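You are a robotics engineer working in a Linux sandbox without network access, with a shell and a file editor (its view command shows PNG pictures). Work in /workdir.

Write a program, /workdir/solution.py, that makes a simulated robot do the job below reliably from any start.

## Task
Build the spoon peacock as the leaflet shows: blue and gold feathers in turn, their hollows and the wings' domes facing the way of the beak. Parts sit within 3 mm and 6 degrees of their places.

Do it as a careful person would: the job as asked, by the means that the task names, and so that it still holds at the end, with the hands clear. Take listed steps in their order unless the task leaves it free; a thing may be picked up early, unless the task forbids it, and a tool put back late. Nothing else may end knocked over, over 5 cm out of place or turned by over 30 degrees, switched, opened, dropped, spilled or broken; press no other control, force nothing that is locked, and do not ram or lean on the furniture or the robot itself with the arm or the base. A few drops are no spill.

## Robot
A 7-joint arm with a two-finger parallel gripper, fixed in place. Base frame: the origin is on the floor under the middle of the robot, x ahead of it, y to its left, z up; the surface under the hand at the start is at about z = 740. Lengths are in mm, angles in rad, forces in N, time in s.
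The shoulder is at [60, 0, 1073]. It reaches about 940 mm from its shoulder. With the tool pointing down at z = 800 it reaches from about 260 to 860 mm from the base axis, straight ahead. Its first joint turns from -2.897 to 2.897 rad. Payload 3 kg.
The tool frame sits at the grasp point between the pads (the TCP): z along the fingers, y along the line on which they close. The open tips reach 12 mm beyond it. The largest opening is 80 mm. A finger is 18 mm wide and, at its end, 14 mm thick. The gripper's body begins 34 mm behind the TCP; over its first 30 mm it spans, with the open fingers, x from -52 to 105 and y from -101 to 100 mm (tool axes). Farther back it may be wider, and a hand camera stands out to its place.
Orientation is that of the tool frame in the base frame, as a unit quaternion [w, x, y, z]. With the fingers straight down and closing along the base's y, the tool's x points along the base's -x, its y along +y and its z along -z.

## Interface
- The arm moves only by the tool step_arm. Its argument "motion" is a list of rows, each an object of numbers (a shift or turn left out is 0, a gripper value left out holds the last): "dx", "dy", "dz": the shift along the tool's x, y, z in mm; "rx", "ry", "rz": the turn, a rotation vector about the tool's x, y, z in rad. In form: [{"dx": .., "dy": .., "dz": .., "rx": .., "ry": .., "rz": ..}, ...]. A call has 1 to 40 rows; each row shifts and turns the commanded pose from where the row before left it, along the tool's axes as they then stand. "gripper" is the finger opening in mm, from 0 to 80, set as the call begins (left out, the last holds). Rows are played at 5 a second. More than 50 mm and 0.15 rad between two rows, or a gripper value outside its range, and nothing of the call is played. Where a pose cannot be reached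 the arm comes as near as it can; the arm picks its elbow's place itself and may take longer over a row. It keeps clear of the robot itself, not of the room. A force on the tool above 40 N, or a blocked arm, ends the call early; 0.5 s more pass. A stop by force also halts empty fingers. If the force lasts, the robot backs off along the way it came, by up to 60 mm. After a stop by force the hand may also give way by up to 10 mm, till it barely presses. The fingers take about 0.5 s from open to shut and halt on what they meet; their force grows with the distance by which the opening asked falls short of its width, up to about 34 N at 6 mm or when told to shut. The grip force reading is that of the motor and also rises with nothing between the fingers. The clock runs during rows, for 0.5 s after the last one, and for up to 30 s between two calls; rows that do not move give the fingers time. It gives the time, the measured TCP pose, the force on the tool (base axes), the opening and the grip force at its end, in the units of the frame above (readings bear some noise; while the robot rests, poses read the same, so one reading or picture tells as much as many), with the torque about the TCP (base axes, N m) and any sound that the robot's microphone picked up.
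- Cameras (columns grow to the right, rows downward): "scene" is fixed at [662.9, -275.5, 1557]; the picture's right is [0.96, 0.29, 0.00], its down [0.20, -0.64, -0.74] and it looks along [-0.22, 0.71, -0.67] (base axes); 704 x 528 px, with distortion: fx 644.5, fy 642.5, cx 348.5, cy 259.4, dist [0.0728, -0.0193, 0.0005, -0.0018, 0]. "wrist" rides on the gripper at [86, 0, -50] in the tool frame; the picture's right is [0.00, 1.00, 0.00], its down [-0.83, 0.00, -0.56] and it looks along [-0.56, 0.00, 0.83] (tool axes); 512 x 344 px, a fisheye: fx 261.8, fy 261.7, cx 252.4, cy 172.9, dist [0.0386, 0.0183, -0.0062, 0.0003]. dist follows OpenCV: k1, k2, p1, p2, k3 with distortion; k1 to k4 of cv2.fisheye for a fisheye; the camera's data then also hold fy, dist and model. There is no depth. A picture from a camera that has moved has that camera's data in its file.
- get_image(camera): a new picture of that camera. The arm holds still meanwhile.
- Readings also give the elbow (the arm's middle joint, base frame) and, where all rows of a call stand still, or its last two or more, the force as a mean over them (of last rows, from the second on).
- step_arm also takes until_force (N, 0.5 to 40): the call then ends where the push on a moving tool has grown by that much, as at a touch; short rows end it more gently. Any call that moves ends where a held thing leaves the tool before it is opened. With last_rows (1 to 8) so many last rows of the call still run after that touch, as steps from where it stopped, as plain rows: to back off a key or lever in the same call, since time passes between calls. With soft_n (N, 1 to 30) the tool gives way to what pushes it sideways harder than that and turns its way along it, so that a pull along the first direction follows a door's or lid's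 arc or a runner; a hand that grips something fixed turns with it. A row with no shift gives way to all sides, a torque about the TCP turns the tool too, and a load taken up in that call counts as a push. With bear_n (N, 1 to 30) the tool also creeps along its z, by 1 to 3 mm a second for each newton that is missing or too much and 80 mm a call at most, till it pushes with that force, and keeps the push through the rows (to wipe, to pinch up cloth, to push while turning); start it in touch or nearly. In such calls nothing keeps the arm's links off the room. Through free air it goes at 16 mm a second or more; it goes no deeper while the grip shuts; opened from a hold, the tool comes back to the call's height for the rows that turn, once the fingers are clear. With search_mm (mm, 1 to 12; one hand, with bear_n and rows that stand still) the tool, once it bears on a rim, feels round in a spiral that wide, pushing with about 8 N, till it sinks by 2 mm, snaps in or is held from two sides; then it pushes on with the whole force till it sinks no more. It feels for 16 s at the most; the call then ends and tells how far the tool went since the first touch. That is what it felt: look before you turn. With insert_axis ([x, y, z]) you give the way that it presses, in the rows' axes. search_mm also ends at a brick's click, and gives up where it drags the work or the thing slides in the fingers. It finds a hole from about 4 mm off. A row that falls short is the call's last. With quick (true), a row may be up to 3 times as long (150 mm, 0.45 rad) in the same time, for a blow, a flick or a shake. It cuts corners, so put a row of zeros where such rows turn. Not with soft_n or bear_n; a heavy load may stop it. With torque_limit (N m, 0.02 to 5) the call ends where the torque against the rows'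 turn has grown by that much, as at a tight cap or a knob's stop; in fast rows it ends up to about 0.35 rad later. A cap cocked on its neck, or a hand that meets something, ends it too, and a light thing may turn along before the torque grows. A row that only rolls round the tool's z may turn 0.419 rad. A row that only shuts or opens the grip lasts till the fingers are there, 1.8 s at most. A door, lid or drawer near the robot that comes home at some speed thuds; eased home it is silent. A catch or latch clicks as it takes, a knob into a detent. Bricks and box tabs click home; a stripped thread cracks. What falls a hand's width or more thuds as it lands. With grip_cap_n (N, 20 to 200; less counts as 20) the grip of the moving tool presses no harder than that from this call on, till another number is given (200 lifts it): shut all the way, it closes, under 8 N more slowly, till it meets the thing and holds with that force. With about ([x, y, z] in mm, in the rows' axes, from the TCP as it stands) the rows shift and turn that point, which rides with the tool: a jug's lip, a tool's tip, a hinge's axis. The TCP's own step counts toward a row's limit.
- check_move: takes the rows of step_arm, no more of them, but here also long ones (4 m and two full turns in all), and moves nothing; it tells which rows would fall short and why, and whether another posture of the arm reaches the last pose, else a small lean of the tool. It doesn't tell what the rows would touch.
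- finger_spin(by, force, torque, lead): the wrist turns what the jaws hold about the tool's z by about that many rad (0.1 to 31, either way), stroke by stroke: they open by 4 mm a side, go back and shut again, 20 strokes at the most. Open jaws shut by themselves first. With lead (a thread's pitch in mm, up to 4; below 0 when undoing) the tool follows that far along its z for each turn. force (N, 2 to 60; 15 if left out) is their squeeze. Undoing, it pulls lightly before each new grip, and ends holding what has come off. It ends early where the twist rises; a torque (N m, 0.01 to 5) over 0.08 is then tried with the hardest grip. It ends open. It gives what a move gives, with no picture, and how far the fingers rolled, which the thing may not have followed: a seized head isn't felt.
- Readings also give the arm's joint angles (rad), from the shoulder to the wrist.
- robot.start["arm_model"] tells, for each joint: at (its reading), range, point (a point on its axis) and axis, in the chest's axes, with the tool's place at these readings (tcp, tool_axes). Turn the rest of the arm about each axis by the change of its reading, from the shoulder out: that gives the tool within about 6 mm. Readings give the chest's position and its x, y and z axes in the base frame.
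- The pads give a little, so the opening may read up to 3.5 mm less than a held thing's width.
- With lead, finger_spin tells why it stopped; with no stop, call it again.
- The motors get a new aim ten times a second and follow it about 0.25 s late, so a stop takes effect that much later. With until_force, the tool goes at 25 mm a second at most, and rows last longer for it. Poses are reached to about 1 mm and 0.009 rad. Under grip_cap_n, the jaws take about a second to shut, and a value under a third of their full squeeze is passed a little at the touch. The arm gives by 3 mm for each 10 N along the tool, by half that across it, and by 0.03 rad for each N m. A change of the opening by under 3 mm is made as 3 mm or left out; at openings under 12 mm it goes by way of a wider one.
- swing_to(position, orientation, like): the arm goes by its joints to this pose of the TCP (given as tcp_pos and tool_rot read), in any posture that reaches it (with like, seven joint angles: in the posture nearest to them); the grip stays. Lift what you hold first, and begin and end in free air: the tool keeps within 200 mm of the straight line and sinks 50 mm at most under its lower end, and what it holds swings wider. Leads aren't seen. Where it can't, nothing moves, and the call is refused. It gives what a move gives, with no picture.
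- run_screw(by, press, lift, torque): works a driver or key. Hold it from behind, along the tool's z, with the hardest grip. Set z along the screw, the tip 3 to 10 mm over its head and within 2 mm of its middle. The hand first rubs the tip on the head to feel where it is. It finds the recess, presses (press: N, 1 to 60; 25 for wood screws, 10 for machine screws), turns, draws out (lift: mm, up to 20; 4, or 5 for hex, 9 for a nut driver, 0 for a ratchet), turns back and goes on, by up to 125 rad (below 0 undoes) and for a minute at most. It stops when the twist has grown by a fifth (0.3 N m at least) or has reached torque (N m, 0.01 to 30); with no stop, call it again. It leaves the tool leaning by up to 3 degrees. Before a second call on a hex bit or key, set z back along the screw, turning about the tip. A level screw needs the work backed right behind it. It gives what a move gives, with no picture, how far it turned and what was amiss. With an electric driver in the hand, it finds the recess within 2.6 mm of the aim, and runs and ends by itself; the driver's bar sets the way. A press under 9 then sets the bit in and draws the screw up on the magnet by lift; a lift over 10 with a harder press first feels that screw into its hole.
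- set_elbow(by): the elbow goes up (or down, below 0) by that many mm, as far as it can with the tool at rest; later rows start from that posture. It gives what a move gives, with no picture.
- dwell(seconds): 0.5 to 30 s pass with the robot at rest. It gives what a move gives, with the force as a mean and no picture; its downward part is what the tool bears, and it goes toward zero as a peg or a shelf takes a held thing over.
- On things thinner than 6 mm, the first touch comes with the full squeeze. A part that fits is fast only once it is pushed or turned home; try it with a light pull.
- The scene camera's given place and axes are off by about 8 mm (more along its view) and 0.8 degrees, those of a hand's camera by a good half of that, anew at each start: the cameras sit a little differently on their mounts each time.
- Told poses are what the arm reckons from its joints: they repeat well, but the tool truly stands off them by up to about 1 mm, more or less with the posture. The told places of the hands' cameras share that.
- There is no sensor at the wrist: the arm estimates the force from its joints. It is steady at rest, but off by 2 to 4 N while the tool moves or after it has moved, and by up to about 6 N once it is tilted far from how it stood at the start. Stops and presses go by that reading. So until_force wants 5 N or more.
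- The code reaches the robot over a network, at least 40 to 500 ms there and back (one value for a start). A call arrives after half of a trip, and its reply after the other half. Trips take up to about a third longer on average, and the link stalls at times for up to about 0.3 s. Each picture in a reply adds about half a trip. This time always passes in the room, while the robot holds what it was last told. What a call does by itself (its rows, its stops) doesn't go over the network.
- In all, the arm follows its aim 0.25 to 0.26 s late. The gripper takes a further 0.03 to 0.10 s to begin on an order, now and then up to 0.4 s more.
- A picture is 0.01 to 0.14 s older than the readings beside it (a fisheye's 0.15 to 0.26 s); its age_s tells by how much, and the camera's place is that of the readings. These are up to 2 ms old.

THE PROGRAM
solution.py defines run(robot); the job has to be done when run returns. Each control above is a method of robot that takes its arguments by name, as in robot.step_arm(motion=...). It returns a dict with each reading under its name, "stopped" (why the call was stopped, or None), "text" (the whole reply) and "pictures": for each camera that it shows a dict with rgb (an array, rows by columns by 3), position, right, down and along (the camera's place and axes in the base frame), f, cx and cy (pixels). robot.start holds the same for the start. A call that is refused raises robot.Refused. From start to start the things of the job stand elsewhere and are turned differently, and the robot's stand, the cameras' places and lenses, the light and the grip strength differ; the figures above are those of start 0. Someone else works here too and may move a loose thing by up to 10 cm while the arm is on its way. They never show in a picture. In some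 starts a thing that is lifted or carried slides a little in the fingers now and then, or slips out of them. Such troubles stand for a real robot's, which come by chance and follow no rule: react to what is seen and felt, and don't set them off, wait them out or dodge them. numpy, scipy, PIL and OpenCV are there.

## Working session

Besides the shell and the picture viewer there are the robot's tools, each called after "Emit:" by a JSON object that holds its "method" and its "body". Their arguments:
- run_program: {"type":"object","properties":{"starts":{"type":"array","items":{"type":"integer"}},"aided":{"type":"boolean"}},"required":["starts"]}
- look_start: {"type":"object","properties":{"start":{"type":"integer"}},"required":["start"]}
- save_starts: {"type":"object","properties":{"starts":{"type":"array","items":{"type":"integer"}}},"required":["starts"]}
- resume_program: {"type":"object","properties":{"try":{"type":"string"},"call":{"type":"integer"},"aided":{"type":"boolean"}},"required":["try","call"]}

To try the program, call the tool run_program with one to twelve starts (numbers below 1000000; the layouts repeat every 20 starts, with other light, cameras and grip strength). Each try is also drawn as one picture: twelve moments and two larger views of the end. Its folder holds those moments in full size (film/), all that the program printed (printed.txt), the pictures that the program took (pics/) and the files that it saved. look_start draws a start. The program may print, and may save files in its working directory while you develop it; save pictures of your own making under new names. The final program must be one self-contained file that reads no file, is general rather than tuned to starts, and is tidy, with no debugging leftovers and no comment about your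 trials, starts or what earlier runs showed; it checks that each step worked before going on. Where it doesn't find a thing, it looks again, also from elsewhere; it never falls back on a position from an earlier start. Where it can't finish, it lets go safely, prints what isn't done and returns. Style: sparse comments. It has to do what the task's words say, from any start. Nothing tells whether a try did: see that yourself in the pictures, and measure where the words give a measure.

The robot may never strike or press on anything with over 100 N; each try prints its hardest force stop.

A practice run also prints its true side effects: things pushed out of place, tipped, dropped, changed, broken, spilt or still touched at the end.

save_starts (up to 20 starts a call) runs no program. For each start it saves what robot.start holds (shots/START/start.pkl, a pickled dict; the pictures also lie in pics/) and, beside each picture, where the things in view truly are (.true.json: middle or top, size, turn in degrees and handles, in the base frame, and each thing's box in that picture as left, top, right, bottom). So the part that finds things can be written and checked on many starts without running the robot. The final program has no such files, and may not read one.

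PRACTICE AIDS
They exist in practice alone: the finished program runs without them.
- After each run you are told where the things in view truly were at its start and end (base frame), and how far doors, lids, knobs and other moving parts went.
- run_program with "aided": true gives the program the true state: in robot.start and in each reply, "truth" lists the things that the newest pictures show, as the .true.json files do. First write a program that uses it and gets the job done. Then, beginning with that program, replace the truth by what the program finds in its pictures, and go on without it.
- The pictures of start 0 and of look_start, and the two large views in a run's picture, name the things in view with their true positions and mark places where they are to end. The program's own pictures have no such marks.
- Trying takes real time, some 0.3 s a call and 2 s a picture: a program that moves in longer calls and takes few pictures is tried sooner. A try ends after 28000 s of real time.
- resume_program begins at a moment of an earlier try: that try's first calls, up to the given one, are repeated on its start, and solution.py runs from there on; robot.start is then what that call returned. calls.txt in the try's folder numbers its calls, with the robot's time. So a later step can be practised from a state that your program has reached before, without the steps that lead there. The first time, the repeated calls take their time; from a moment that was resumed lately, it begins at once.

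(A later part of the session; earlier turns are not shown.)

View /workdir/v/a.png

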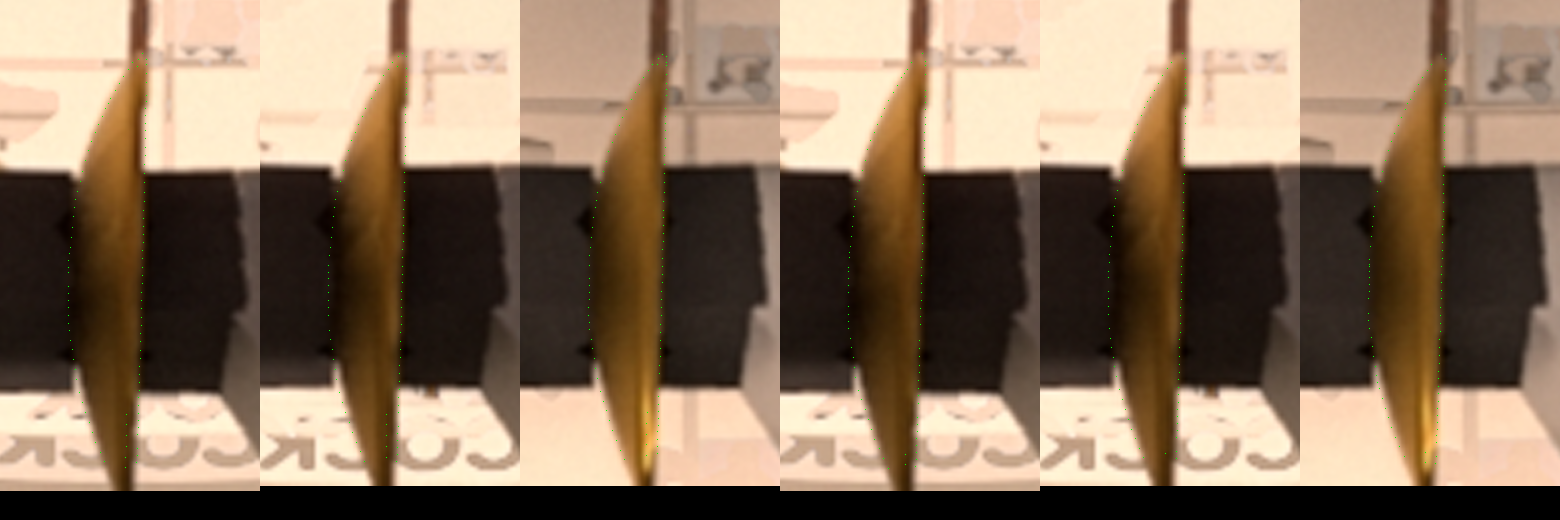

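```bash
cd /workdir && wc -l src/*.py dev/*.py && cat src/a_geometry.py src/b_shapes.py
```

```text
    99 src/a_geometry.py
   150 src/b_shapes.py
   235 src/c_arm.py
   196 src/d_eye.py
   123 src/e_survey.py
    92 src/f_parts.py
   109 src/g_job.py
   317 src/h_job.py
    39 dev/ba11.py
    39 dev/ba11b.py
   126 dev/base.py
    15 dev/body.py
  1321 dev/core.py
    75 dev/dbg.py
     5 dev/ed.py
    66 dev/exp.py
    59 dev/exp1.py
    24 dev/exp2.py
    42 dev/exphead.py
    41 dev/fake.py
    30 dev/fitneck.py
     5 dev/l10.py
    21 dev/lay.py
    13 dev/run1.py
    46 dev/shapefit.py
    18 dev/sheet.py
    26 dev/shots.py
    10 dev/survey.py
    16 dev/survey2.py
    10 dev/t1.py
    18 dev/t10.py
    16 dev/t11.py
     6 dev/t12.py
     7 dev/t13.py
    13 dev/t14.py
    19 dev/t15.py
    11 dev/t16.py
    26 dev/t17.py
    10 dev/t18.py
     9 dev/t19.py
     7 dev/t2.py
    23 dev/t3.py
    13 dev/t4.py
    39 dev/t5.py
    20 dev/t6.py
    25 dev/t7.py
    16 dev/t8.py
    12 dev/t9.py
   110 dev/vis.py
    15 dev/worlds.py
  3783 total
"""Builds the spoon peacock.

Lengths are in mm and angles in degrees, except for joint angles and rotation vectors.
Poses are 4x4 matrices. In the frame of every part, z is up and the beak's way is -y.
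"""
import itertools

import cv2
import numpy as np
from scipy.spatial import ConvexHull, cKDTree
from scipy.spatial.transform import Rotation

EYE = np.eye(4)


class Trouble(Exception):
    """A step did not work."""


class Moved(Trouble):
    """Something is not where it was last seen."""


class Slipped(Trouble):
    """What was held has left the fingers."""


# ---------------------------------------------------------------- geometry

def unit(v):
    v = np.asarray(v, float)
    return v / np.maximum(np.linalg.norm(v, axis=-1, keepdims=True), 1e-12)


def frame(rotation=EYE[:3, :3], position=(0, 0, 0)):
    pose = np.eye(4)
    pose[:3, :3], pose[:3, 3] = rotation, position
    return pose


def shift(x=0, y=0, z=0):
    return frame(position=(x, y, z))


def turn(vector):
    return frame(Rotation.from_rotvec(vector).as_matrix())


def rx(angle):
    return turn([np.radians(angle), 0, 0])


def ry(angle):
    return turn([0, np.radians(angle), 0])


def rz(angle):
    return turn([0, 0, np.radians(angle)])


def inv(pose):
    return frame(pose[:3, :3].T, -pose[:3, :3].T @ pose[:3, 3])


def apply(pose, points):
    return np.asarray(points, float) @ pose[:3, :3].T + pose[:3, 3]


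def rotvec(poses):
    return Rotation.from_matrix(poses[..., :3, :3]).as_rotvec()


def twist(x):
    """Pose from a shift and a rotation vector in degrees."""
    return shift(*x[:3]) @ turn(np.radians(x[3:]))


def untwist(pose):
    return np.r_[pose[:3, 3], np.degrees(rotvec(pose))]


def bearing(v):
    return np.degrees(np.arctan2(v[1], v[0]))


def raised(pose, height):
    return shift(z=height) @ pose


def line(a, b, step, angle):
    """Poses from a (left out) to b, at most step and angle apart."""
    d, w = b[:3, 3] - a[:3, 3], rotvec(inv(a) @ b)
    n = int(np.ceil(max(np.linalg.norm(d) / step, np.degrees(np.linalg.norm(w)) / angle, 1)))
    return [shift(*(d * t)) @ a @ turn(w * t) for t in np.arange(1, n + 1) / n]


def hand(point, yaw, lean=0):
    """Tool pointing down at point, its camera toward yaw and its body leaning toward the camera."""
    return shift(*point) @ rz(yaw) @ ry(lean) @ rx(180)


# ---------------------------------------------------------------- shapes

def box(x, y, z):
    """Corners of a box; a single number is a half width."""
    return np.array(list(itertools.product(*[(-s, s) if np.isscalar(s) else s for s in (x, y, z)])), float)


def lathe(profile, n=20):
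    angles = np.arange(n) * 2 * np.pi / n
    return np.array([(r * np.cos(a), r * np.sin(a), z) for r, z in profile for a in angles])


def egg(radii, centre, n=20):
    h = np.linspace(-np.pi / 2, np.pi / 2, n // 2 + 1)
    return lathe(zip(np.cos(h) + 1e-3, np.sin(h)), n) * radii + centre


def rod(a, b, radius, end_radius=None, n=8):
    axis = np.subtract(b, a)
    z = unit(axis)
    x = unit(np.cross(z, [0.3, 0.5, 0.8]))
    profile = [(radius, 0), (end_radius or radius, np.linalg.norm(axis))]
    return apply(frame(np.c_[x, np.cross(z, x), z], a), lathe(profile, n))


def bowl(width, length, centre, depth):
    """A spoon's bowl, with its dome at y = depth."""
    t = np.arange(28) * 2 * np.pi / 28
    outline = np.c_[width * np.sin(t) * (1 - 0.17 * np.cos(t)), 0 * t, length * np.cos(t)]
    rings = [(1, -0.85 * np.sign(depth))] + [(s, depth * (1 - s ** 2.4)) for s in (1, 0.9, 0.75, 0.55, 0.3, 0.05)]
    return np.vstack([outline * s + (0, y, centre) for s, y in rings])


class Shape:
    """A union of convex solids: its edges serve the eye, its skin the clearance checks."""

    def __init__(self, solids, edge_step=1.5, skin_step=4.0):
        self.corners = np.vstack(solids)
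        self.faces, edges, skin = [], [], []
        for index, solid in enumerate(solids):
            hull = ConvexHull(solid)
            planes = hull.equations
            self.faces.append(planes[np.unique(planes.round(4), axis=0, return_index=True)[1]])
            for face, (triangle, neighbours) in enumerate(zip(hull.simplices, hull.neighbors)):
                skin.append(self.fill(solid[triangle], skin_step))
                for k, other in enumerate(neighbours):
                    if other > face and planes[face, :3] @ planes[other, :3] < 0.99999:
                        a, b = solid[np.delete(triangle, k)]
                        length = np.linalg.norm(b - a)
                        n = max(1, round(length / edge_step))
                        edges += [np.r_[a + (b - a) * (i + 0.5) / n, unit(b - a), planes[face, :3],
                                        planes[other, :3], length / n, index] for i in range(n)]
        edges = np.array(edges)
        for index, planes in enumerate(self.faces):
            outside = (edges[:, :3] @ planes[:, :3].T + planes[:, 3]).max(1) > -0.02
            edges = edges[outside | (edges[:, 13] == index)]
        self.points, self.tangents, self.left, self.right = np.split(edges[:, :12], 4, axis=1)
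        self.lengths, self.owner = edges[:, 12], edges[:, 13]
        self.crease = (self.left * self.right).sum(1) < 0.6
        self.lengths = self.lengths * np.where(np.abs(self.points / (4.1, 1.1, 2.1)).max(1) < 1, 4, 1)  # a tang's tip counts more
        skin = np.vstack([self.corners] + skin)
        self.skin = skin[np.unique((skin / skin_step).round(), axis=0, return_index=True)[1]]
        self.balls = [(s.mean(0), np.linalg.norm(s - s.mean(0), axis=1).max()) for s in solids]

    @staticmethod
    def fill(triangle, step):
        n = int(np.linalg.norm(triangle - np.roll(triangle, 1, 0), axis=1).max() / step) + 1
        i, j = np.triu_indices(n + 1)
        return np.c_[i, j - i, n - j] / n @ triangle

    def hides(self, points, eye, owner=None):
        hidden = np.zeros(len(points), bool)
        sight = unit(points - eye)
        for index, (planes, (centre, radius)) in enumerate(zip(self.faces, self.balls)):
            near = (sight @ (centre - eye)) ** 2 > (centre - eye) @ (centre - eye) - radius ** 2
            near = np.flatnonzero(near if owner is None else near & (owner != index))
            if not len(near):
                continue
            a = points[near] @ planes[:, :3].T + planes[:, 3] + 0.05
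            b = planes[:, :3] @ eye + planes[:, 3] + 0.05
            t = a / np.where(a == b, 1e-9, a - b)
            hidden[near] |= np.where(b < a, t, 0).max(1).clip(0) < np.where(b > a, t, 1).min(1).clip(None, 1)
        return hidden

    def outline(self, eye):
        """Indices of the edge points that show from eye."""
        sight = unit(eye - self.points)
        a, b = (self.left * sight).sum(1), (self.right * sight).sum(1)
        shown = np.flatnonzero(((a > 0) != (b > 0)) | (self.crease & (a > 0.1) & (b > 0.1)))
        return shown[~self.hides(self.points[shown], eye, self.owner[shown])]


def make_shapes():
    def tang(length):
        return np.vstack([box(2.6, 0.5, (0, 0.1)), box(4, 1, (2, length))])

    def socket(pose, length):
        return apply(pose, box(6.3, 3.45, (-length, 0)))

    fan_rim = [(54.6 * np.sin(a), y, 54.6 * np.cos(a))
               for a in np.radians(np.arange(-63, 64, 18)) for y in (-3.85, 3.85)]
    spine = list(zip((0.6, -1.5, -2.4, -2.3, -0.4, 2.3, 3.9, 4.4, 4.1, 1.8, -1.8),
                     (21, 25, 29, 33, 39, 46, 52, 57, 62, 68, 75)))
    pins = [lathe([(3, 28), (3, 79), (2, 80)]) + (x, -16, 0) for x in (-12, 12)]
    return {
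        "leaflet": Shape([apply(rx(60), box(210, (0, 297), (-1, 0))), box(210, (0, 150), (0, 1))], 12, 14),
        "block": Shape([box(105, 100, (0, 20))], 5, 9),
        "rack": Shape([box(100, 65, (0, 20))], 5, 9),
        "plinth": Shape([box(69.55, 54.55, (0, 27.6)), box(5, (33, 43), (28, 68))] + pins, 2.5, 6),
        "fan": Shape([np.array(fan_rim + [(0, -3.85, -4.8), (0, 3.85, -4.8)]), box(7.3, 7.3, (-28, 2.4))]),
        "feather": Shape([np.vstack([tang(20), box(2.35, 1, (90, 91))]), bowl(14, 23.8, 112, 6.1)]),
        "tube": Shape([lathe([(5.85, 0), (5.85, 34)])]),
        "body": Shape([egg((23, 34.8, 18), (0, 0, 36.2), 28), socket(shift(0, -21.9, 70), 24)]
                      + [socket(shift(28.3 * s, 12.1, 62.5) @ ry(45 * s), 24) for s in (-1, 1)]
                      + [lathe([(5.5, 0), (5.5, 25)]) + (x, 0, 0) for x in (-12, 12)]),
        "wing": Shape([tang(25), bowl(18.1, 29, 53, -8.1)]),
        "neck": Shape([tang(21), egg((8, 10.5, 7.3), (0, -5.2, 81.4)), socket(shift(0, -4, 102), 17),
                       rod((0, -13, 80.4), (0, -29.7, 79.2), 3.1, 0.3)]
                      + [rod((x, *a), (x, *b), 0.85, n=6) for a, b in zip(spine, spine[1:]) for x in (-2.4, 2.4)]),
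        "crest": Shape([tang(28)] + [s for x, z in ((-11, 46), (0, 48), (11, 46))
                                     for s in (egg(2.5, (x, 0, z), 10), rod((x / 5, 0, 27), (x, 0, z), 1.1))], 1.0, 3),
    }


class Thing:
    """A shape whose pose is kept relative to what carries it."""

    def __init__(self, name, shape, parent=None, local=EYE):
        self.name, self.shape, self.parent, self.local = name, shape, parent, local

    @property
    def pose(self):
        return self.local if self.parent is None else self.parent.pose @ self.local

    @pose.setter
    def pose(self, pose):
        self.local = pose if self.parent is None else inv(self.parent.pose) @ pose

    def rest_on(self, parent):
        pose, self.parent = self.pose, parent
        self.pose = pose

    def stack(self):
        """This thing and those that bear it, from the lowest up."""
        return (self.parent.stack() if isinstance(self.parent, Thing) else []) + [self]

    def rides(self, other):
        return any(other in (thing, thing.parent) for thing in self.stack())
```

```bash
cd /workdir && cat src/c_arm.py
```

```text
# ---------------------------------------------------------------- arm

def hand_boxes(opening):
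    """Lower and upper corners of boxes round the hand, in the tool frame."""
    h = opening / 2
    boxes = [((-20, -103, -64), (20, 103, -34)), ((-31, -104, -122), (31, 104, -64)),
             ((-53, -18, -81), (-20, 18, -41)), ((75, -16, -84), (114, 16, -41)), ((20, -8, -104), (90, 8, -62)),
             ((-47, -92, -160), (47, 47, -105))]
    for near, far, low, high in ((h, h + 14.5, -8, 12), (h + 4, h + 20, -15, -8), (h + 10, h + 27, -34, -15)):
        boxes += [((-9.5, near, low), (9.5, far, high)), ((-9.5, -far, low), (9.5, -near, high))]
    return np.array(boxes, float)


class Chain:
    """Kinematics of the arm, for many postures at once."""

    def __init__(self, start):
        model, chest = start["arm_model"], np.array(start["chest position"])
        self.zero = np.array(model["at"])
        self.low, self.high = np.array(model["range"]).T
        self.points, self.axes = np.array(model["point"]) + chest, unit(model["axis"])
        axes = Rotation.from_matrix(np.array(model["tool_axes"]).T).as_matrix()
        self.tool = frame(axes, np.array(model["tcp"]) + chest)

    def forward(self, q):
        pose = np.tile(EYE, (len(q), 1, 1))
        axes, points = [], []
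        for angle, axis, point in zip((q - self.zero).T, self.axes, self.points):
            axes.append(pose[:, :3, :3] @ axis)
            points.append(pose[:, :3, :3] @ point + pose[:, :3, 3])
            cross = np.cross(np.eye(3), axis)
            step = np.tile(EYE, (len(q), 1, 1))
            step[:, :3, :3] += np.sin(angle)[:, None, None] * cross + (1 - np.cos(angle))[:, None, None] * cross @ cross
            step[:, :3, 3] = point - step[:, :3, :3] @ point
            pose = pose @ step
        return pose @ self.tool, np.stack(axes, 1), np.stack(points, 1)

    def solve(self, goals, seeds):
        """Elbow-up postures near the seeds, and how much room each leaves (below 0: out of reach)."""
        q = np.array(np.broadcast_to(seeds, (len(goals), 7)))
        for iteration in range(30):
            pose, axes, points = self.forward(q)
            error = np.c_[(goals - pose)[:, :3, 3] / 300, rotvec(goals[:, :3, :3] @ pose[:, :3, :3].transpose(0, 2, 1))]
            jac = np.concatenate([np.cross(axes, pose[:, None, :3, 3] - points) / 300, axes], 2)
            inverse = jac @ np.linalg.inv(jac.transpose(0, 2, 1) @ jac + 1e-3 * np.eye(6))
            wish = -((2 * q - self.low - self.high) / (self.high - self.low)) ** 9
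            wish[:, 2] -= 0.5 * q[:, 2]
            wish = wish[..., None] * (iteration < 24)
            step = (wish + inverse @ (error[..., None] - jac.transpose(0, 2, 1) @ wish))[..., 0]
            q = np.clip(q + step / np.maximum(1, np.abs(step).max(1, keepdims=True) / 0.4), self.low, self.high)
        room = np.minimum(q - self.low, self.high - q).min(1)
        room = np.minimum(room, np.minimum(q[:, 3] - 0.5, 2 * np.hypot(q[:, 5], q[:, 4] / 8)))
        return q, np.where(np.linalg.norm(error, axis=1) < 0.004, room, -1)

    def postures(self, goals):
        """The roomiest posture for each goal."""
        goals = np.tile(goals, (2, 1, 1))
        azimuth = np.arctan2(goals[:, 1, 3], goals[:, 0, 3] - self.points[0, 0])
        roll = (azimuth + np.pi - np.arctan2(goals[:, 1, 0], goals[:, 0, 0])) % (2 * np.pi)
        seeds = np.tile([0, 0.2, 0, 2.0, 0, 0.9, 0], (len(goals), 1))
        seeds[:, 0], seeds[:, 6] = azimuth, roll - np.repeat([0, 2 * np.pi], len(goals) // 2)
        q, room = self.solve(goals, np.clip(seeds, self.low, self.high))
        q, room = q.reshape(2, -1, 7), room.reshape(2, -1)
        best = (np.minimum(room, 0.6) - 0.2 * np.abs(q[..., 2]) * (room > 0)).argmax(0), np.arange(room.shape[1])
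        return q[best], room[best]


class Room:
    """What stands on the table."""

    def __init__(self, table):
        self.table, self.things = table, []

    def cloud(self, skip=()):
        clouds = [apply(t.pose, t.shape.skin) for t in self.things if t not in skip]
        return np.vstack(clouds + [np.zeros((1, 3))])

    def clearance(self, poses, opening, cloud, joints=None, load=None):
        """Per pose, the least gap from the hand, the forearm and the load to the cloud and the table."""
        boxes = hand_boxes(opening)
        if load is not None:
            boxes = np.concatenate([boxes, [[load.min(0), load.max(0)]]])
        middle, half = boxes.mean(1), (boxes[:, 1] - boxes[:, 0]) / 2
        gaps = []
        for k, pose in enumerate(poses):
            gap = (apply(pose, middle)[:, 2] - half @ np.abs(pose[2, :3])).min() - self.table
            local = apply(inv(pose), cloud)
            local = local[((local > boxes.min((0, 1)) - 60) & (local < boxes.max((0, 1)) + 60)).all(1)]
            outside = np.maximum(np.abs(local[:, None] - middle) - half, 0)
            gap = min(gap, np.sqrt((outside ** 2).sum(2).min(initial=3600)))
            if joints is not None:
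                elbow, wrist = joints[k, 3], joints[k, 5]
                balls = np.array([apply(pose, (0, 0, -185)), apply(pose, (0, 0, -235)), wrist,
                                  0.8 * wrist + 0.2 * elbow, 0.55 * wrist + 0.45 * elbow])
                high = cloud[cloud[:, 2] > balls[:, 2].min() - 130]
                reach = np.linalg.norm(high[:, None] - balls, axis=2).min(initial=130)
                gap = min(gap, min(reach, balls[:, 2].min() - self.table) - 65)
            gaps.append(gap)
        return np.array(gaps)


class Arm:
    """Moves the tool, and keeps track of the commanded pose."""

    def __init__(self, robot, room):
        self.robot, self.room, self.chain = robot, room, Chain(robot.start)
        self.reading = robot.start
        self.aim = self.pose
        self.held, self.width = None, 0.0

    @property
    def pose(self):
        w, x, y, z = self.reading["tool_rot"]
        return frame(Rotation.from_quat([x, y, z, w]).as_matrix(), self.reading["tcp_pos"])

    @property
    def opening(self):
        return self.reading["opening"]

    @property
    def force(self):
        return np.array(self.reading["force"])

    def play(self, poses, **options):
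        """Goes through the poses, a row each. Returns whether the last one was reached."""
        for first in range(0, len(poses), 40):
            rows = []
            for pose in poses[first:first + 40]:
                step = inv(self.aim) @ pose
                rows.append(dict(zip(("dx", "dy", "dz", "rx", "ry", "rz"), map(float, np.r_[step[:3, 3], rotvec(step)]))))
                self.aim = pose
            self.reading = self.robot.step_arm(motion=rows, **options)
            short = self.reading["stopped"] or "out of reach" in self.reading["text"]
            if short:
                self.aim = self.pose
            if self.held is not None and self.opening < max(0.7, self.width - 4):
                raise Slipped(f"the {self.held.name} slipped out")
            if short:
                return False
        return True

    def go(self, *goals, step=30, angle=6, **options):
        """Straight lines, with a rest at each goal."""
        poses, last = [], self.aim
        for goal in goals:
            poses += line(last, goal, step, angle) + [goal]
            last = goal
        return self.play(poses, **options)

    def grip(self, opening):
        self.play([self.aim] * 3, gripper=float(opening))
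        return self.opening

    def seize(self, thing, width):
        if abs(self.grip(0) - width + 0.5) > (1.5 if width < 10 else 3.5):
            raise Trouble(f"the fingers did not close on the {thing.name}")
        self.held, self.width = thing, self.opening
        thing.rest_on(self)

    def release(self, opening, parent):
        self.held.rest_on(parent)
        self.held = None
        self.grip(opening)

    def creep(self, goals, point=(0, 0, 0), tolerance=0.45):
        """Goes from goal to goal, and corrects the aim until a point on the tool is on their line."""
        lag, way = np.zeros(3), unit((goals[-1] - goals[0])[:3, 3])
        for k, goal in enumerate(goals + goals[-1:] * 4, 1):
            if not self.go(shift(*lag) @ goal, step=5, until_force=10):
                return False
            error = apply(goal, point) - apply(self.pose, point)
            if k >= len(goals) and np.linalg.norm(error - 0.6 * way * (way @ error)) < tolerance:
                break
            lag = np.clip(lag + 0.5 * error, -2.5, 2.5)
        return True

    def carried(self):
        return [t for t in self.room.things if self.held is not None and t.rides(self.held)]

    def load(self):
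        """Corners of what the hand carries, in the tool's frame."""
        corners = [apply(inv(self.pose) @ t.pose, t.shape.corners) for t in self.carried()]
        return np.vstack(corners) if corners else None

    def way_out(self, pose, cloud, load):
        """A pose at or beside this one from which the tool can go straight up."""
        least = min(15, 0.7 * self.room.clearance([pose], self.opening, cloud, load=load)[0])
        for step in ((0, 0, 0), (0, 0, -40), (0, 35, 0), (0, -35, 0), (35, 0, 0), (-35, 0, 0), (0, 0, -100)):
            via = pose @ shift(*step)
            way = line(pose, via, 8, 5) + line(via, raised(via, 200), 10, 5)
            if (self.room.clearance(way, self.opening, cloud, load=load).min() >= least
                    and self.chain.postures([via, raised(via, 60)])[1].min() > 0.05):
                return via
        return pose

    def route(self, goal):
        """Stretches of a clear way to the goal: out, up, across by the joints, down and in."""
        cloud, load = self.room.cloud(self.carried()), self.load()
        ends = [self.way_out(pose, cloud, load) for pose in (self.aim, goal)]
        gaps = self.room.clearance(ends, self.opening, cloud, load=load)
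        q_goal, room = self.chain.postures([goal])
        if room[0] < 0.02:
            raise Trouble("a pose is out of reach")
        seeds = self.chain.solve(np.array(ends), np.array([self.reading["joint angles"], q_goal[0]]))[0]
        for height in min(pose[2, 3] for pose in ends) + np.array([0, 30, 60, 100, 140, 190, 240, 300, 370]):
            tops = np.array([raised(pose, max(0, height - pose[2, 3])) for pose in ends])
            q, room = self.chain.solve(tops, seeds)
            if room.min() < 0:
                continue
            n = int(np.abs(q[1] - q[0]).max() / 0.04) + 2
            poses, _, joints = self.chain.forward(np.linspace(q[0], q[1], n))
            across = self.room.clearance(poses, self.opening, cloud, joints, load)
            away = np.linalg.norm(poses[:, None, :3, 3] - tops[:, :3, 3], axis=2) + np.c_[np.arange(n), np.arange(n)[::-1]]
            if (across < np.minimum(25, (0.7 * gaps + 0.15 * away).min(1))).any():
                continue
            if all(self.room.clearance(line(pose, top, 10, 5), self.opening, cloud, load=load).min() >= min(15, 0.6 * gap)
                   for pose, top, gap in zip(ends, tops, gaps)):
                return [[ends[0]], [tops[0]], list(poses[1:-1]) + [tops[1]], [ends[1]], [goal]]
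        raise Trouble("no clear way")

    def travel(self, goal):
        step, angle = (45, 8) if self.held is None else (32, 6)
        poses, last = [], self.aim
        for stretch in self.route(goal):
            if np.allclose(last, stretch[-1]):
                continue
            for pose, after in zip(stretch, stretch[1:] + [None]):
                if after is None or len(line(last, after, step, angle)) > 1:
                    poses += line(last, pose, step, angle)
                    last = pose
            poses.append(last)
        if not self.play(poses):
            raise Trouble("the arm was stopped on its way")
```

```bash
cd /workdir && cat src/d_eye.py src/e_survey.py
```

```text
# ---------------------------------------------------------------- eye

DIRECTIONS = 8


def edge_kernels():
    v, u = np.mgrid[-4:5, -4:5]
    for angle in np.arange(DIRECTIONS) * np.pi / DIRECTIONS:
        across, along = u * np.cos(angle) + v * np.sin(angle), v * np.cos(angle) - u * np.sin(angle)
        kernel = across * np.exp(-across ** 2 / 1.3 - along ** 2 / 6)
        yield (kernel / (kernel * across).sum()).astype(np.float32)


def sample(image, pixels, method=cv2.INTER_LINEAR):
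    grid = pixels.reshape(len(pixels), -1, 2).astype(np.float32)
    return cv2.remap(image, grid, None, method).reshape(pixels.shape[:-1] + image.shape[2:])


class Picture:
    """A picture of the wrist camera, with the tool's pose and opening at the time."""

    def __init__(self, data, tool, opening):
        self.lens, self.tool, self.opening = data, tool, opening
        self.rgb = data["rgb"].astype(np.float32)
        self.size = np.array(self.rgb.shape[1::-1])
        smooth = cv2.GaussianBlur(self.rgb, (0, 0), 0.6)
        self.gradient = cv2.Sobel(smooth, -1, 1, 0) / 8, cv2.Sobel(smooth, -1, 0, 1) / 8
        power = np.array([cv2.transform(cv2.filter2D(self.rgb, -1, k) ** 2, np.ones((1, 3))) for k in edge_kernels()])
        self.noise = np.sqrt(np.quantile(power[:, ::4, ::4], 0.35))
        crosswise = np.roll(power, DIRECTIONS // 2, 0)
        peak = np.array([cv2.dilate(layer, np.ones((3, 3))) for layer in power])
        self.edgeness = power / (peak + crosswise + (3 * self.noise + 1) ** 2)

    def project(self, points):
        """Pixels of points in the camera's frame."""
        lens, radius = self.lens, np.hypot(points[..., 0], points[..., 1]) + 1e-9
        theta = np.minimum(np.arctan2(radius, points[..., 2]), 1.5)
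        scale = theta * np.polyval(np.r_[lens["dist"][::-1], 1], theta ** 2) / radius
        return points[..., :2] * scale[..., None] * (lens["f"], lens["fy"]) + (lens["cx"], lens["cy"])

    def inside(self, pixels):
        return ((pixels > 5) & (pixels < self.size - 6)).all(-1)

    def snap(self, pixels, normals, reach):
        """Offset along each normal to the nearest strong edge, and how far to trust it."""
        offsets = np.arange(-reach - 0.5, reach + 0.6, 0.5)
        tangents = normals[:, ::-1] * (1, -1)
        grid = (pixels[:, None, None] + offsets[:, None, None] * normals[:, None, None]
                + np.array([-1.2, 0, 1.2])[:, None] * tangents[:, None, None])
        slope = sum(sample(g, grid, cv2.INTER_CUBIC).mean(2) * n[:, None, None] for g, n in zip(self.gradient, normals.T))
        slope = np.linalg.norm(slope, axis=2)
        a, b, c = slope[:, :-2], slope[:, 1:-1], slope[:, 2:]
        merit = ((b >= a) & (b > c)) * np.sqrt(b) * np.exp(-(offsets[1:-1] / reach) ** 2)
        best = np.arange(len(pixels)), merit.argmax(1)
        a, b, c = a[best], b[best], c[best]
        offset = offsets[1:-1][best[1]] + np.clip(0.25 * (a - c) / np.minimum(a - 2 * b + c, -1e-6), -0.5, 0.5)
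        return offset, (merit[best] > 0) * b ** 4 / (b ** 4 + (3 * self.noise + 1) ** 4)


class Sighting:
    """The edge points of a thing that should show in a picture."""

    def __init__(self, eye, picture, thing, spacing=2.0):
        self.picture, self.thing = picture, thing
        pose, shape = eye.seen_pose(picture, thing), thing.shape
        shown = shape.outline(inv(pose)[:3, 3])
        points = apply(pose, shape.points[shown])
        pixels = picture.project(points)
        along = picture.project(points + 0.1 * shape.tangents[shown] @ pose[:3, :3].T) - pixels
        length = 10 * np.linalg.norm(along, axis=1) * shape.lengths[shown] * picture.inside(pixels)
        count = np.diff(np.cumsum(length) // spacing, prepend=0)
        keep = np.flatnonzero(count)
        keep = keep[~eye.hidden(picture, points[keep], thing)]
        self.local, self.weights = shape.points[shown[keep]], np.minimum(count[keep], 3)
        self.normals = unit(along[keep, ::-1] * (1, -1))
        self.direction = (np.arctan2(*self.normals.T[::-1]) / np.pi * DIRECTIONS).round().astype(int) % DIRECTIONS
        self.move(pose)

    def move(self, pose):
        self.points = apply(pose, self.local)
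        self.pixels = self.picture.project(self.points)

    def jacobian(self, pivot):
        """Pixel motion for each unit of a twist in the pivot frame."""
        axes = pivot[:3, :3].T
        swing = np.radians(1) * np.cross(axes, (self.points - pivot[:3, 3])[:, None])
        motion = np.concatenate([np.broadcast_to(axes, swing.shape), swing], 1)
        return (self.picture.project(self.points[:, None] + 0.01 * motion) - self.pixels[:, None]) / 0.01

    def support(self, pixels):
        u, v = np.moveaxis(np.clip(pixels + 0.5, 0, self.picture.size - 1).astype(int), -1, 0)
        return self.picture.edgeness[self.direction, v, u] @ self.weights


class Eye:
    """Fits the poses of things to the edges in pictures."""

    def __init__(self, robot, arm, room):
        self.robot, self.arm, self.room = robot, arm, room
        data = robot.start["pictures"]["wrist"]
        axes = Rotation.from_matrix(np.c_[data["right"], data["down"], data["along"]]).as_matrix()
        self.mount = inv(arm.pose) @ frame(axes, data["position"])
        self.doubt = 1.0
        self.finger = Shape([box(12, y, z) for y, z in
                             (((0.5, 18), (-9, 15)), ((3, 24), (-17, -8)), ((8, 31), (-36, -15)))], 3, 50)

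    def look(self):
        return Picture(self.robot.get_image(camera="wrist")["pictures"]["wrist"], self.arm.pose, self.arm.opening)

    def seen_pose(self, picture, thing):
        """Pose of a thing in the frame of the camera when it took the picture."""
        return inv((self.arm.pose if thing.rides(self.arm) else picture.tool) @ self.mount) @ thing.pose

    def screens(self, picture, things):
        fingers = [(self.finger, inv(self.mount) @ rz(a) @ shift(y=picture.opening / 2)) for a in (0, 180)]
        return fingers + [(t.shape, self.seen_pose(picture, t)) for t in things]

    def hidden(self, picture, points, but=None):
        hidden = np.zeros(len(points), bool)
        for shape, pose in self.screens(picture, [t for t in self.room.things if t is not but]):
            hidden |= shape.hides(apply(inv(pose), points), inv(pose)[:3, 3])
        return hidden

    def cover(self, picture, things):
        """Mask of the pixels that the things and the fingers take up."""
        mask = np.zeros(picture.rgb.shape[:2], np.uint8)
        for shape, pose in self.screens(picture, things):
            points = apply(pose, shape.points)
            for index in range(len(shape.faces)):
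                ahead = points[(shape.owner == index) & (points[:, 2] > 0)]
                if len(ahead):
                    cv2.fillConvexPoly(mask, cv2.convexHull(picture.project(ahead).round().astype(np.int32)), 1)
        return cv2.dilate(mask, np.ones((5, 5)))

    def score(self, pictures, things):
        """The share of the expected edges that the pictures show."""
        sightings = [Sighting(self, p, t) for p in pictures for t in things]
        return sum(s.support(s.pixels) for s in sightings) / (sum(s.weights.sum() for s in sightings) + 10)

    def search(self, pictures, thing, slack, pivot=EYE):
        """Tries many poses within the slack (a twist's spread about the pivot) and takes the best."""
        sightings = [Sighting(self, p, thing, 3.0) for p in pictures]
        total = sum(s.weights.sum() for s in sightings) + 10
        jacobians = [s.jacobian(self.seen_pose(s.picture, thing) @ pivot) * np.array(slack)[:, None] for s in sightings]
        random, elite = np.random.default_rng(0), np.zeros((1, 6))
        for count, spread in ((2500, 1.0), (1200, 0.4), (800, 0.2), (500, 0.1), (400, 0.04)):
            tries = elite[random.integers(len(elite), size=count)] + spread * random.normal(size=(count, 6))
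            tries = np.vstack([elite, tries * np.sign(slack)])
            merit = sum(s.support(s.pixels + np.tensordot(tries, j, (1, 1))) for s, j in zip(sightings, jacobians))
            elite = tries[np.argsort(0.006 * (tries ** 2).sum(1) - merit / total)[:count // 60]]
        thing.local = thing.local @ pivot @ twist(elite[0] * slack) @ inv(pivot)

    def fit(self, pictures, slacks, search=True, mount_slack=0.0, reach=2.5):
        """Fits things, each within its (slack, pivot); with mount_slack also the camera's mount."""
        things = list(slacks)
        before = [t.local @ slacks[t][1] for t in things] + [self.mount] + [p.tool @ self.mount for p in pictures]
        if search:
            for thing in things:
                self.search(pictures, thing, *slacks[thing])
        spread = np.concatenate([slacks[t][0] for t in things] + [np.repeat([4, 0.5], 3) * mount_slack]
                                + [np.repeat([0.15, 0.06], 3)] * len(pictures))
        stiffness = 1 / np.maximum(spread, 1e-4) ** 2
        wobble = np.zeros((len(pictures), 6))
        for reach in np.geomspace(reach, 1.5, 4 if reach < 3 else 7):
            now = [t.local @ slacks[t][1] for t in things] + [self.mount]
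            drift = np.concatenate([untwist(inv(a) @ b) for a, b in zip(before, now)] + list(wobble))
            rows, offsets, trusts = [np.zeros((0, len(spread)))], [[]], [[]]
            for (k, picture), thing in itertools.product(enumerate(pictures), things):
                s = Sighting(self, picture, thing)
                if not len(s.pixels):
                    continue
                fixed = not thing.rides(self.arm)
                s.move(twist(-wobble[k] * fixed) @ self.seen_pose(picture, thing))
                columns = np.zeros((len(s.pixels), len(before), 6, 2))
                for i, other in enumerate(things):
                    if thing.rides(other):
                        columns[:, i] = s.jacobian(self.seen_pose(picture, other) @ slacks[other][1])
                columns[:, len(things)] = -s.jacobian(EYE)
                columns[:, len(things) + 1 + k] = columns[:, len(things)] * fixed
                offset, trust = picture.snap(s.pixels, s.normals, reach)
                rows.append((columns * s.normals[:, None, None]).sum(3).reshape(len(offset), -1))
                offsets.append(offset)
                trusts.append(trust * s.weights)
            rows, offsets, trusts = map(np.concatenate, (rows, offsets, trusts))
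            step = np.zeros(len(spread))
            for _ in range(4):
                weighted = rows.T * trusts / (1 + ((offsets - rows @ step) / (0.5 * reach)) ** 2) ** 2
                step = np.linalg.solve(weighted @ rows + np.diag(stiffness), weighted @ offsets - stiffness * drift)
            step = step.reshape(-1, 6)
            for thing, x in zip(things, step):
                thing.local = thing.local @ slacks[thing][1] @ twist(x) @ inv(slacks[thing][1])
            self.mount = self.mount @ twist(step[len(things)])
            wobble += step[len(things) + 1:]
        return [self.score(pictures, [t]) for t in things]


# ---------------------------------------------------------------- finding things on the table

def level(reach, angle, sag=0.0):
    """Slack of a thing that stands on the table."""
    return (reach, reach, sag, sag / 5, sag / 5, angle), EYE


class Finder:
    """Lays pictures onto a level plane and matches templates there."""

    def __init__(self, eye, centre):
        self.eye, self.centre = eye, np.array(centre[:2])

    def plane(self, pictures, height, cell, feature):
        """A feature of the log colours over the plane, as the mean of the pictures that show each place."""
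        steps = np.arange(-720, 721, cell)
        x, y = np.meshgrid(self.centre[0] + steps, self.centre[1] + steps)
        grid = np.dstack([x, y, np.full(x.shape, self.eye.room.table + height)])
        middle = np.linalg.norm(grid[..., :2] - self.centre, axis=2) < 300
        total, weight = np.zeros(x.shape), np.zeros(x.shape)
        for picture in pictures:
            points = apply(inv(picture.tool @ self.eye.mount), grid)
            pixels = picture.project(points)
            colours = np.log(sample(cv2.GaussianBlur(picture.rgb, (0, 0), cell / 4), pixels) + 8)
            free = sample(self.eye.cover(picture, self.eye.room.things), pixels, cv2.INTER_NEAREST) == 0
            free &= picture.inside(pixels)
            if (free & middle).any():
                share = free / (points ** 2).sum(2) ** 2
                total += share * feature(colours, colours[free & middle])
                weight += share
        return grid, (total / np.maximum(weight, 1e-20)).astype(np.float32)

    @staticmethod
    def match(grid, feature, templates, count):
        """The best places for the templates: merit, place and which template."""
        best, which = np.full(feature.shape, -np.inf), np.zeros(feature.shape, int)
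        for index, template in enumerate(templates):
            answer = cv2.filter2D(feature, -1, template.astype(np.float32))
            which[answer > best], best = index, np.maximum(best, answer)
        for _ in range(count):
            at = np.unravel_index(best.argmax(), best.shape)
            yield best[at], grid[at], which[at]
            best[np.linalg.norm(grid - grid[at], axis=2) < 50] = -np.inf

    def flat(self, grid, feature, inside, around, yaws, count):
        ring = around & ~inside
        template, middle = inside / inside.sum() - 0.6 * ring / ring.sum(), (len(inside) - 1) / 2
        turned = (cv2.warpAffine(template, cv2.getRotationMatrix2D((middle, middle), -yaw, 1), template.shape)
                  for yaw in yaws)
        return [(merit, shift(*place[:2], self.eye.room.table) @ rz(yaws[index]))
                for merit, place, index in self.match(grid, feature, turned, count)]

    def boards(self, pictures, thing):
        """Likely poses of a wooden board, by its warm colour."""
        def warmth(colours, usual):
            return np.clip((colours @ (1, 0, -1) - np.quantile(usual @ (1, 0, -1), 0.3)) / 0.3 - 0.6, 0, 1)

        width, depth, height = thing.shape.corners[:8].max(0)
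        x, y = np.abs(np.meshgrid(*[np.arange(-190, 191, 5)] * 2))
        found = self.flat(*self.plane(pictures, height, 5, warmth), (x < width) & (y < depth),
                          (x < width + 30) & (y < depth + 30), np.arange(0, 180, 3.0), 2)
        turns = (0, 90, 180, 270) if width - depth < 10 else (0, 180)
        return [(merit, pose @ rz(angle)) for merit, pose in found for angle in turns]

    def sheet(self, pictures):
        """The likeliest pose of the leaflet: white on its face, and not white beside it."""
        x, y = np.reshape(np.meshgrid((-245, -195, -100, 0, 100, 195, 245), (-25, 12, 70, 150, 280)), (2, -1))
        probes = np.c_[x, np.where(y > 0, y / 2, y), np.maximum(y, 0) * 0.866]
        signs = np.where((abs(x) < 210) & (y > 0), 1, -1)
        maps = []
        for picture in pictures:
            light = cv2.morphologyEx(cv2.blur(picture.rgb.min(2), (3, 3)), cv2.MORPH_CLOSE, np.ones((9, 9)))
            white = np.clip(4 * np.log((light + 1) / (1.6 * np.quantile(light, 0.4) + 1)), -1, 1).astype(np.float32)
            maps.append(cv2.GaussianBlur(white * (self.eye.cover(picture, self.eye.room.things) == 0), (0, 0), 2))
        random, elite = np.random.default_rng(0), np.array([[*1.3 * self.centre, bearing(self.centre) - 90]])
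        for count, spread in ((12000, 200), (3000, 50), (1500, 20), (1000, 8), (1000, 3)):
            tries = elite[random.integers(len(elite), size=count)] + random.normal(size=(count, 3)) * (spread, spread, spread / 8)
            turns = Rotation.from_euler("z", tries[:, 2:], degrees=True).as_matrix()
            points = probes @ turns.transpose(0, 2, 1) + (tries * (1, 1, 0) + (0, 0, self.eye.room.table))[:, None]
            merit = sum(sample(white, p.project(apply(inv(p.tool @ self.eye.mount), points))) @ signs
                        for p, white in zip(pictures, maps))
            elite = tries[np.argsort(-merit)[:count // 100]]
        return [(1, shift(x, y, self.eye.room.table) @ rz(yaw)) for x, y, yaw in elite[:3]]

    @staticmethod
    def odd(colours):
        return colours - cv2.medianBlur((colours * 45).astype(np.uint8), 17) / 45

    def specks(self, pictures):
        """Places of small golden spots on the table."""
        def gold(colours, _):
            return np.clip(self.odd(colours) @ (0.7, 0.3, -1), 0, 0.5)

        radius = np.hypot(*np.mgrid[-12:13, -12:13])
        template = (radius < 2.5) / (radius < 2.5).sum() - 3 * (radius > 5) / (radius > 5).sum()
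        found = list(self.match(*self.plane(pictures, 4, 2.5, gold), [template], 4))
        return [place for merit, place, _ in found if merit > 0.4 * found[0][0]]

    def strays(self, pictures, thing, rests, places, reach, height=0, cell=2.5):
        """Likely poses of a small thing that lies near one of the places in one of its resting poses."""
        def oddness(colours, _):
            odd = self.odd(colours)
            return np.clip(np.hypot(odd.mean(2) / 0.3, (odd[..., 0] - odd[..., 2]) / 0.25), 0, 1)

        poses, templates = [], []
        for rest, yaw in itertools.product(rests, np.arange(0, 360, 7.5)):
            pose = rz(yaw) @ rest
            points = apply(pose, thing.shape.points)
            middle = (points.min(0) + points.max(0)) / 2 * (1, 1, 0)
            mask = np.zeros((81, 81), np.uint8)
            for index in range(len(thing.shape.faces)):
                corners = ((points - middle)[thing.shape.owner == index, :2] / cell + 40) * 8
                cv2.fillConvexPoly(mask, cv2.convexHull(corners.astype(np.int32)), 255, cv2.LINE_AA, 3)
            core = cv2.GaussianBlur(mask / 255, (0, 0), 0.7) ** 2
            halo = cv2.GaussianBlur(mask / 255, (0, 0), 6) * (cv2.dilate(mask, np.ones((5, 5))) == 0)
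            poses.append(shift(*-middle) @ pose)
            templates.append(core / core.sum() - 2 * halo / halo.sum())
        grid, feature = self.plane(pictures, height + 4, cell, oddness)
        feature *= cKDTree(np.array(places)[:, :2]).query(grid[..., :2])[0] < reach
        return [(merit, shift(*place - (0, 0, 4)) @ poses[index])
                for merit, place, index in self.match(grid, feature, templates, 6)]
```

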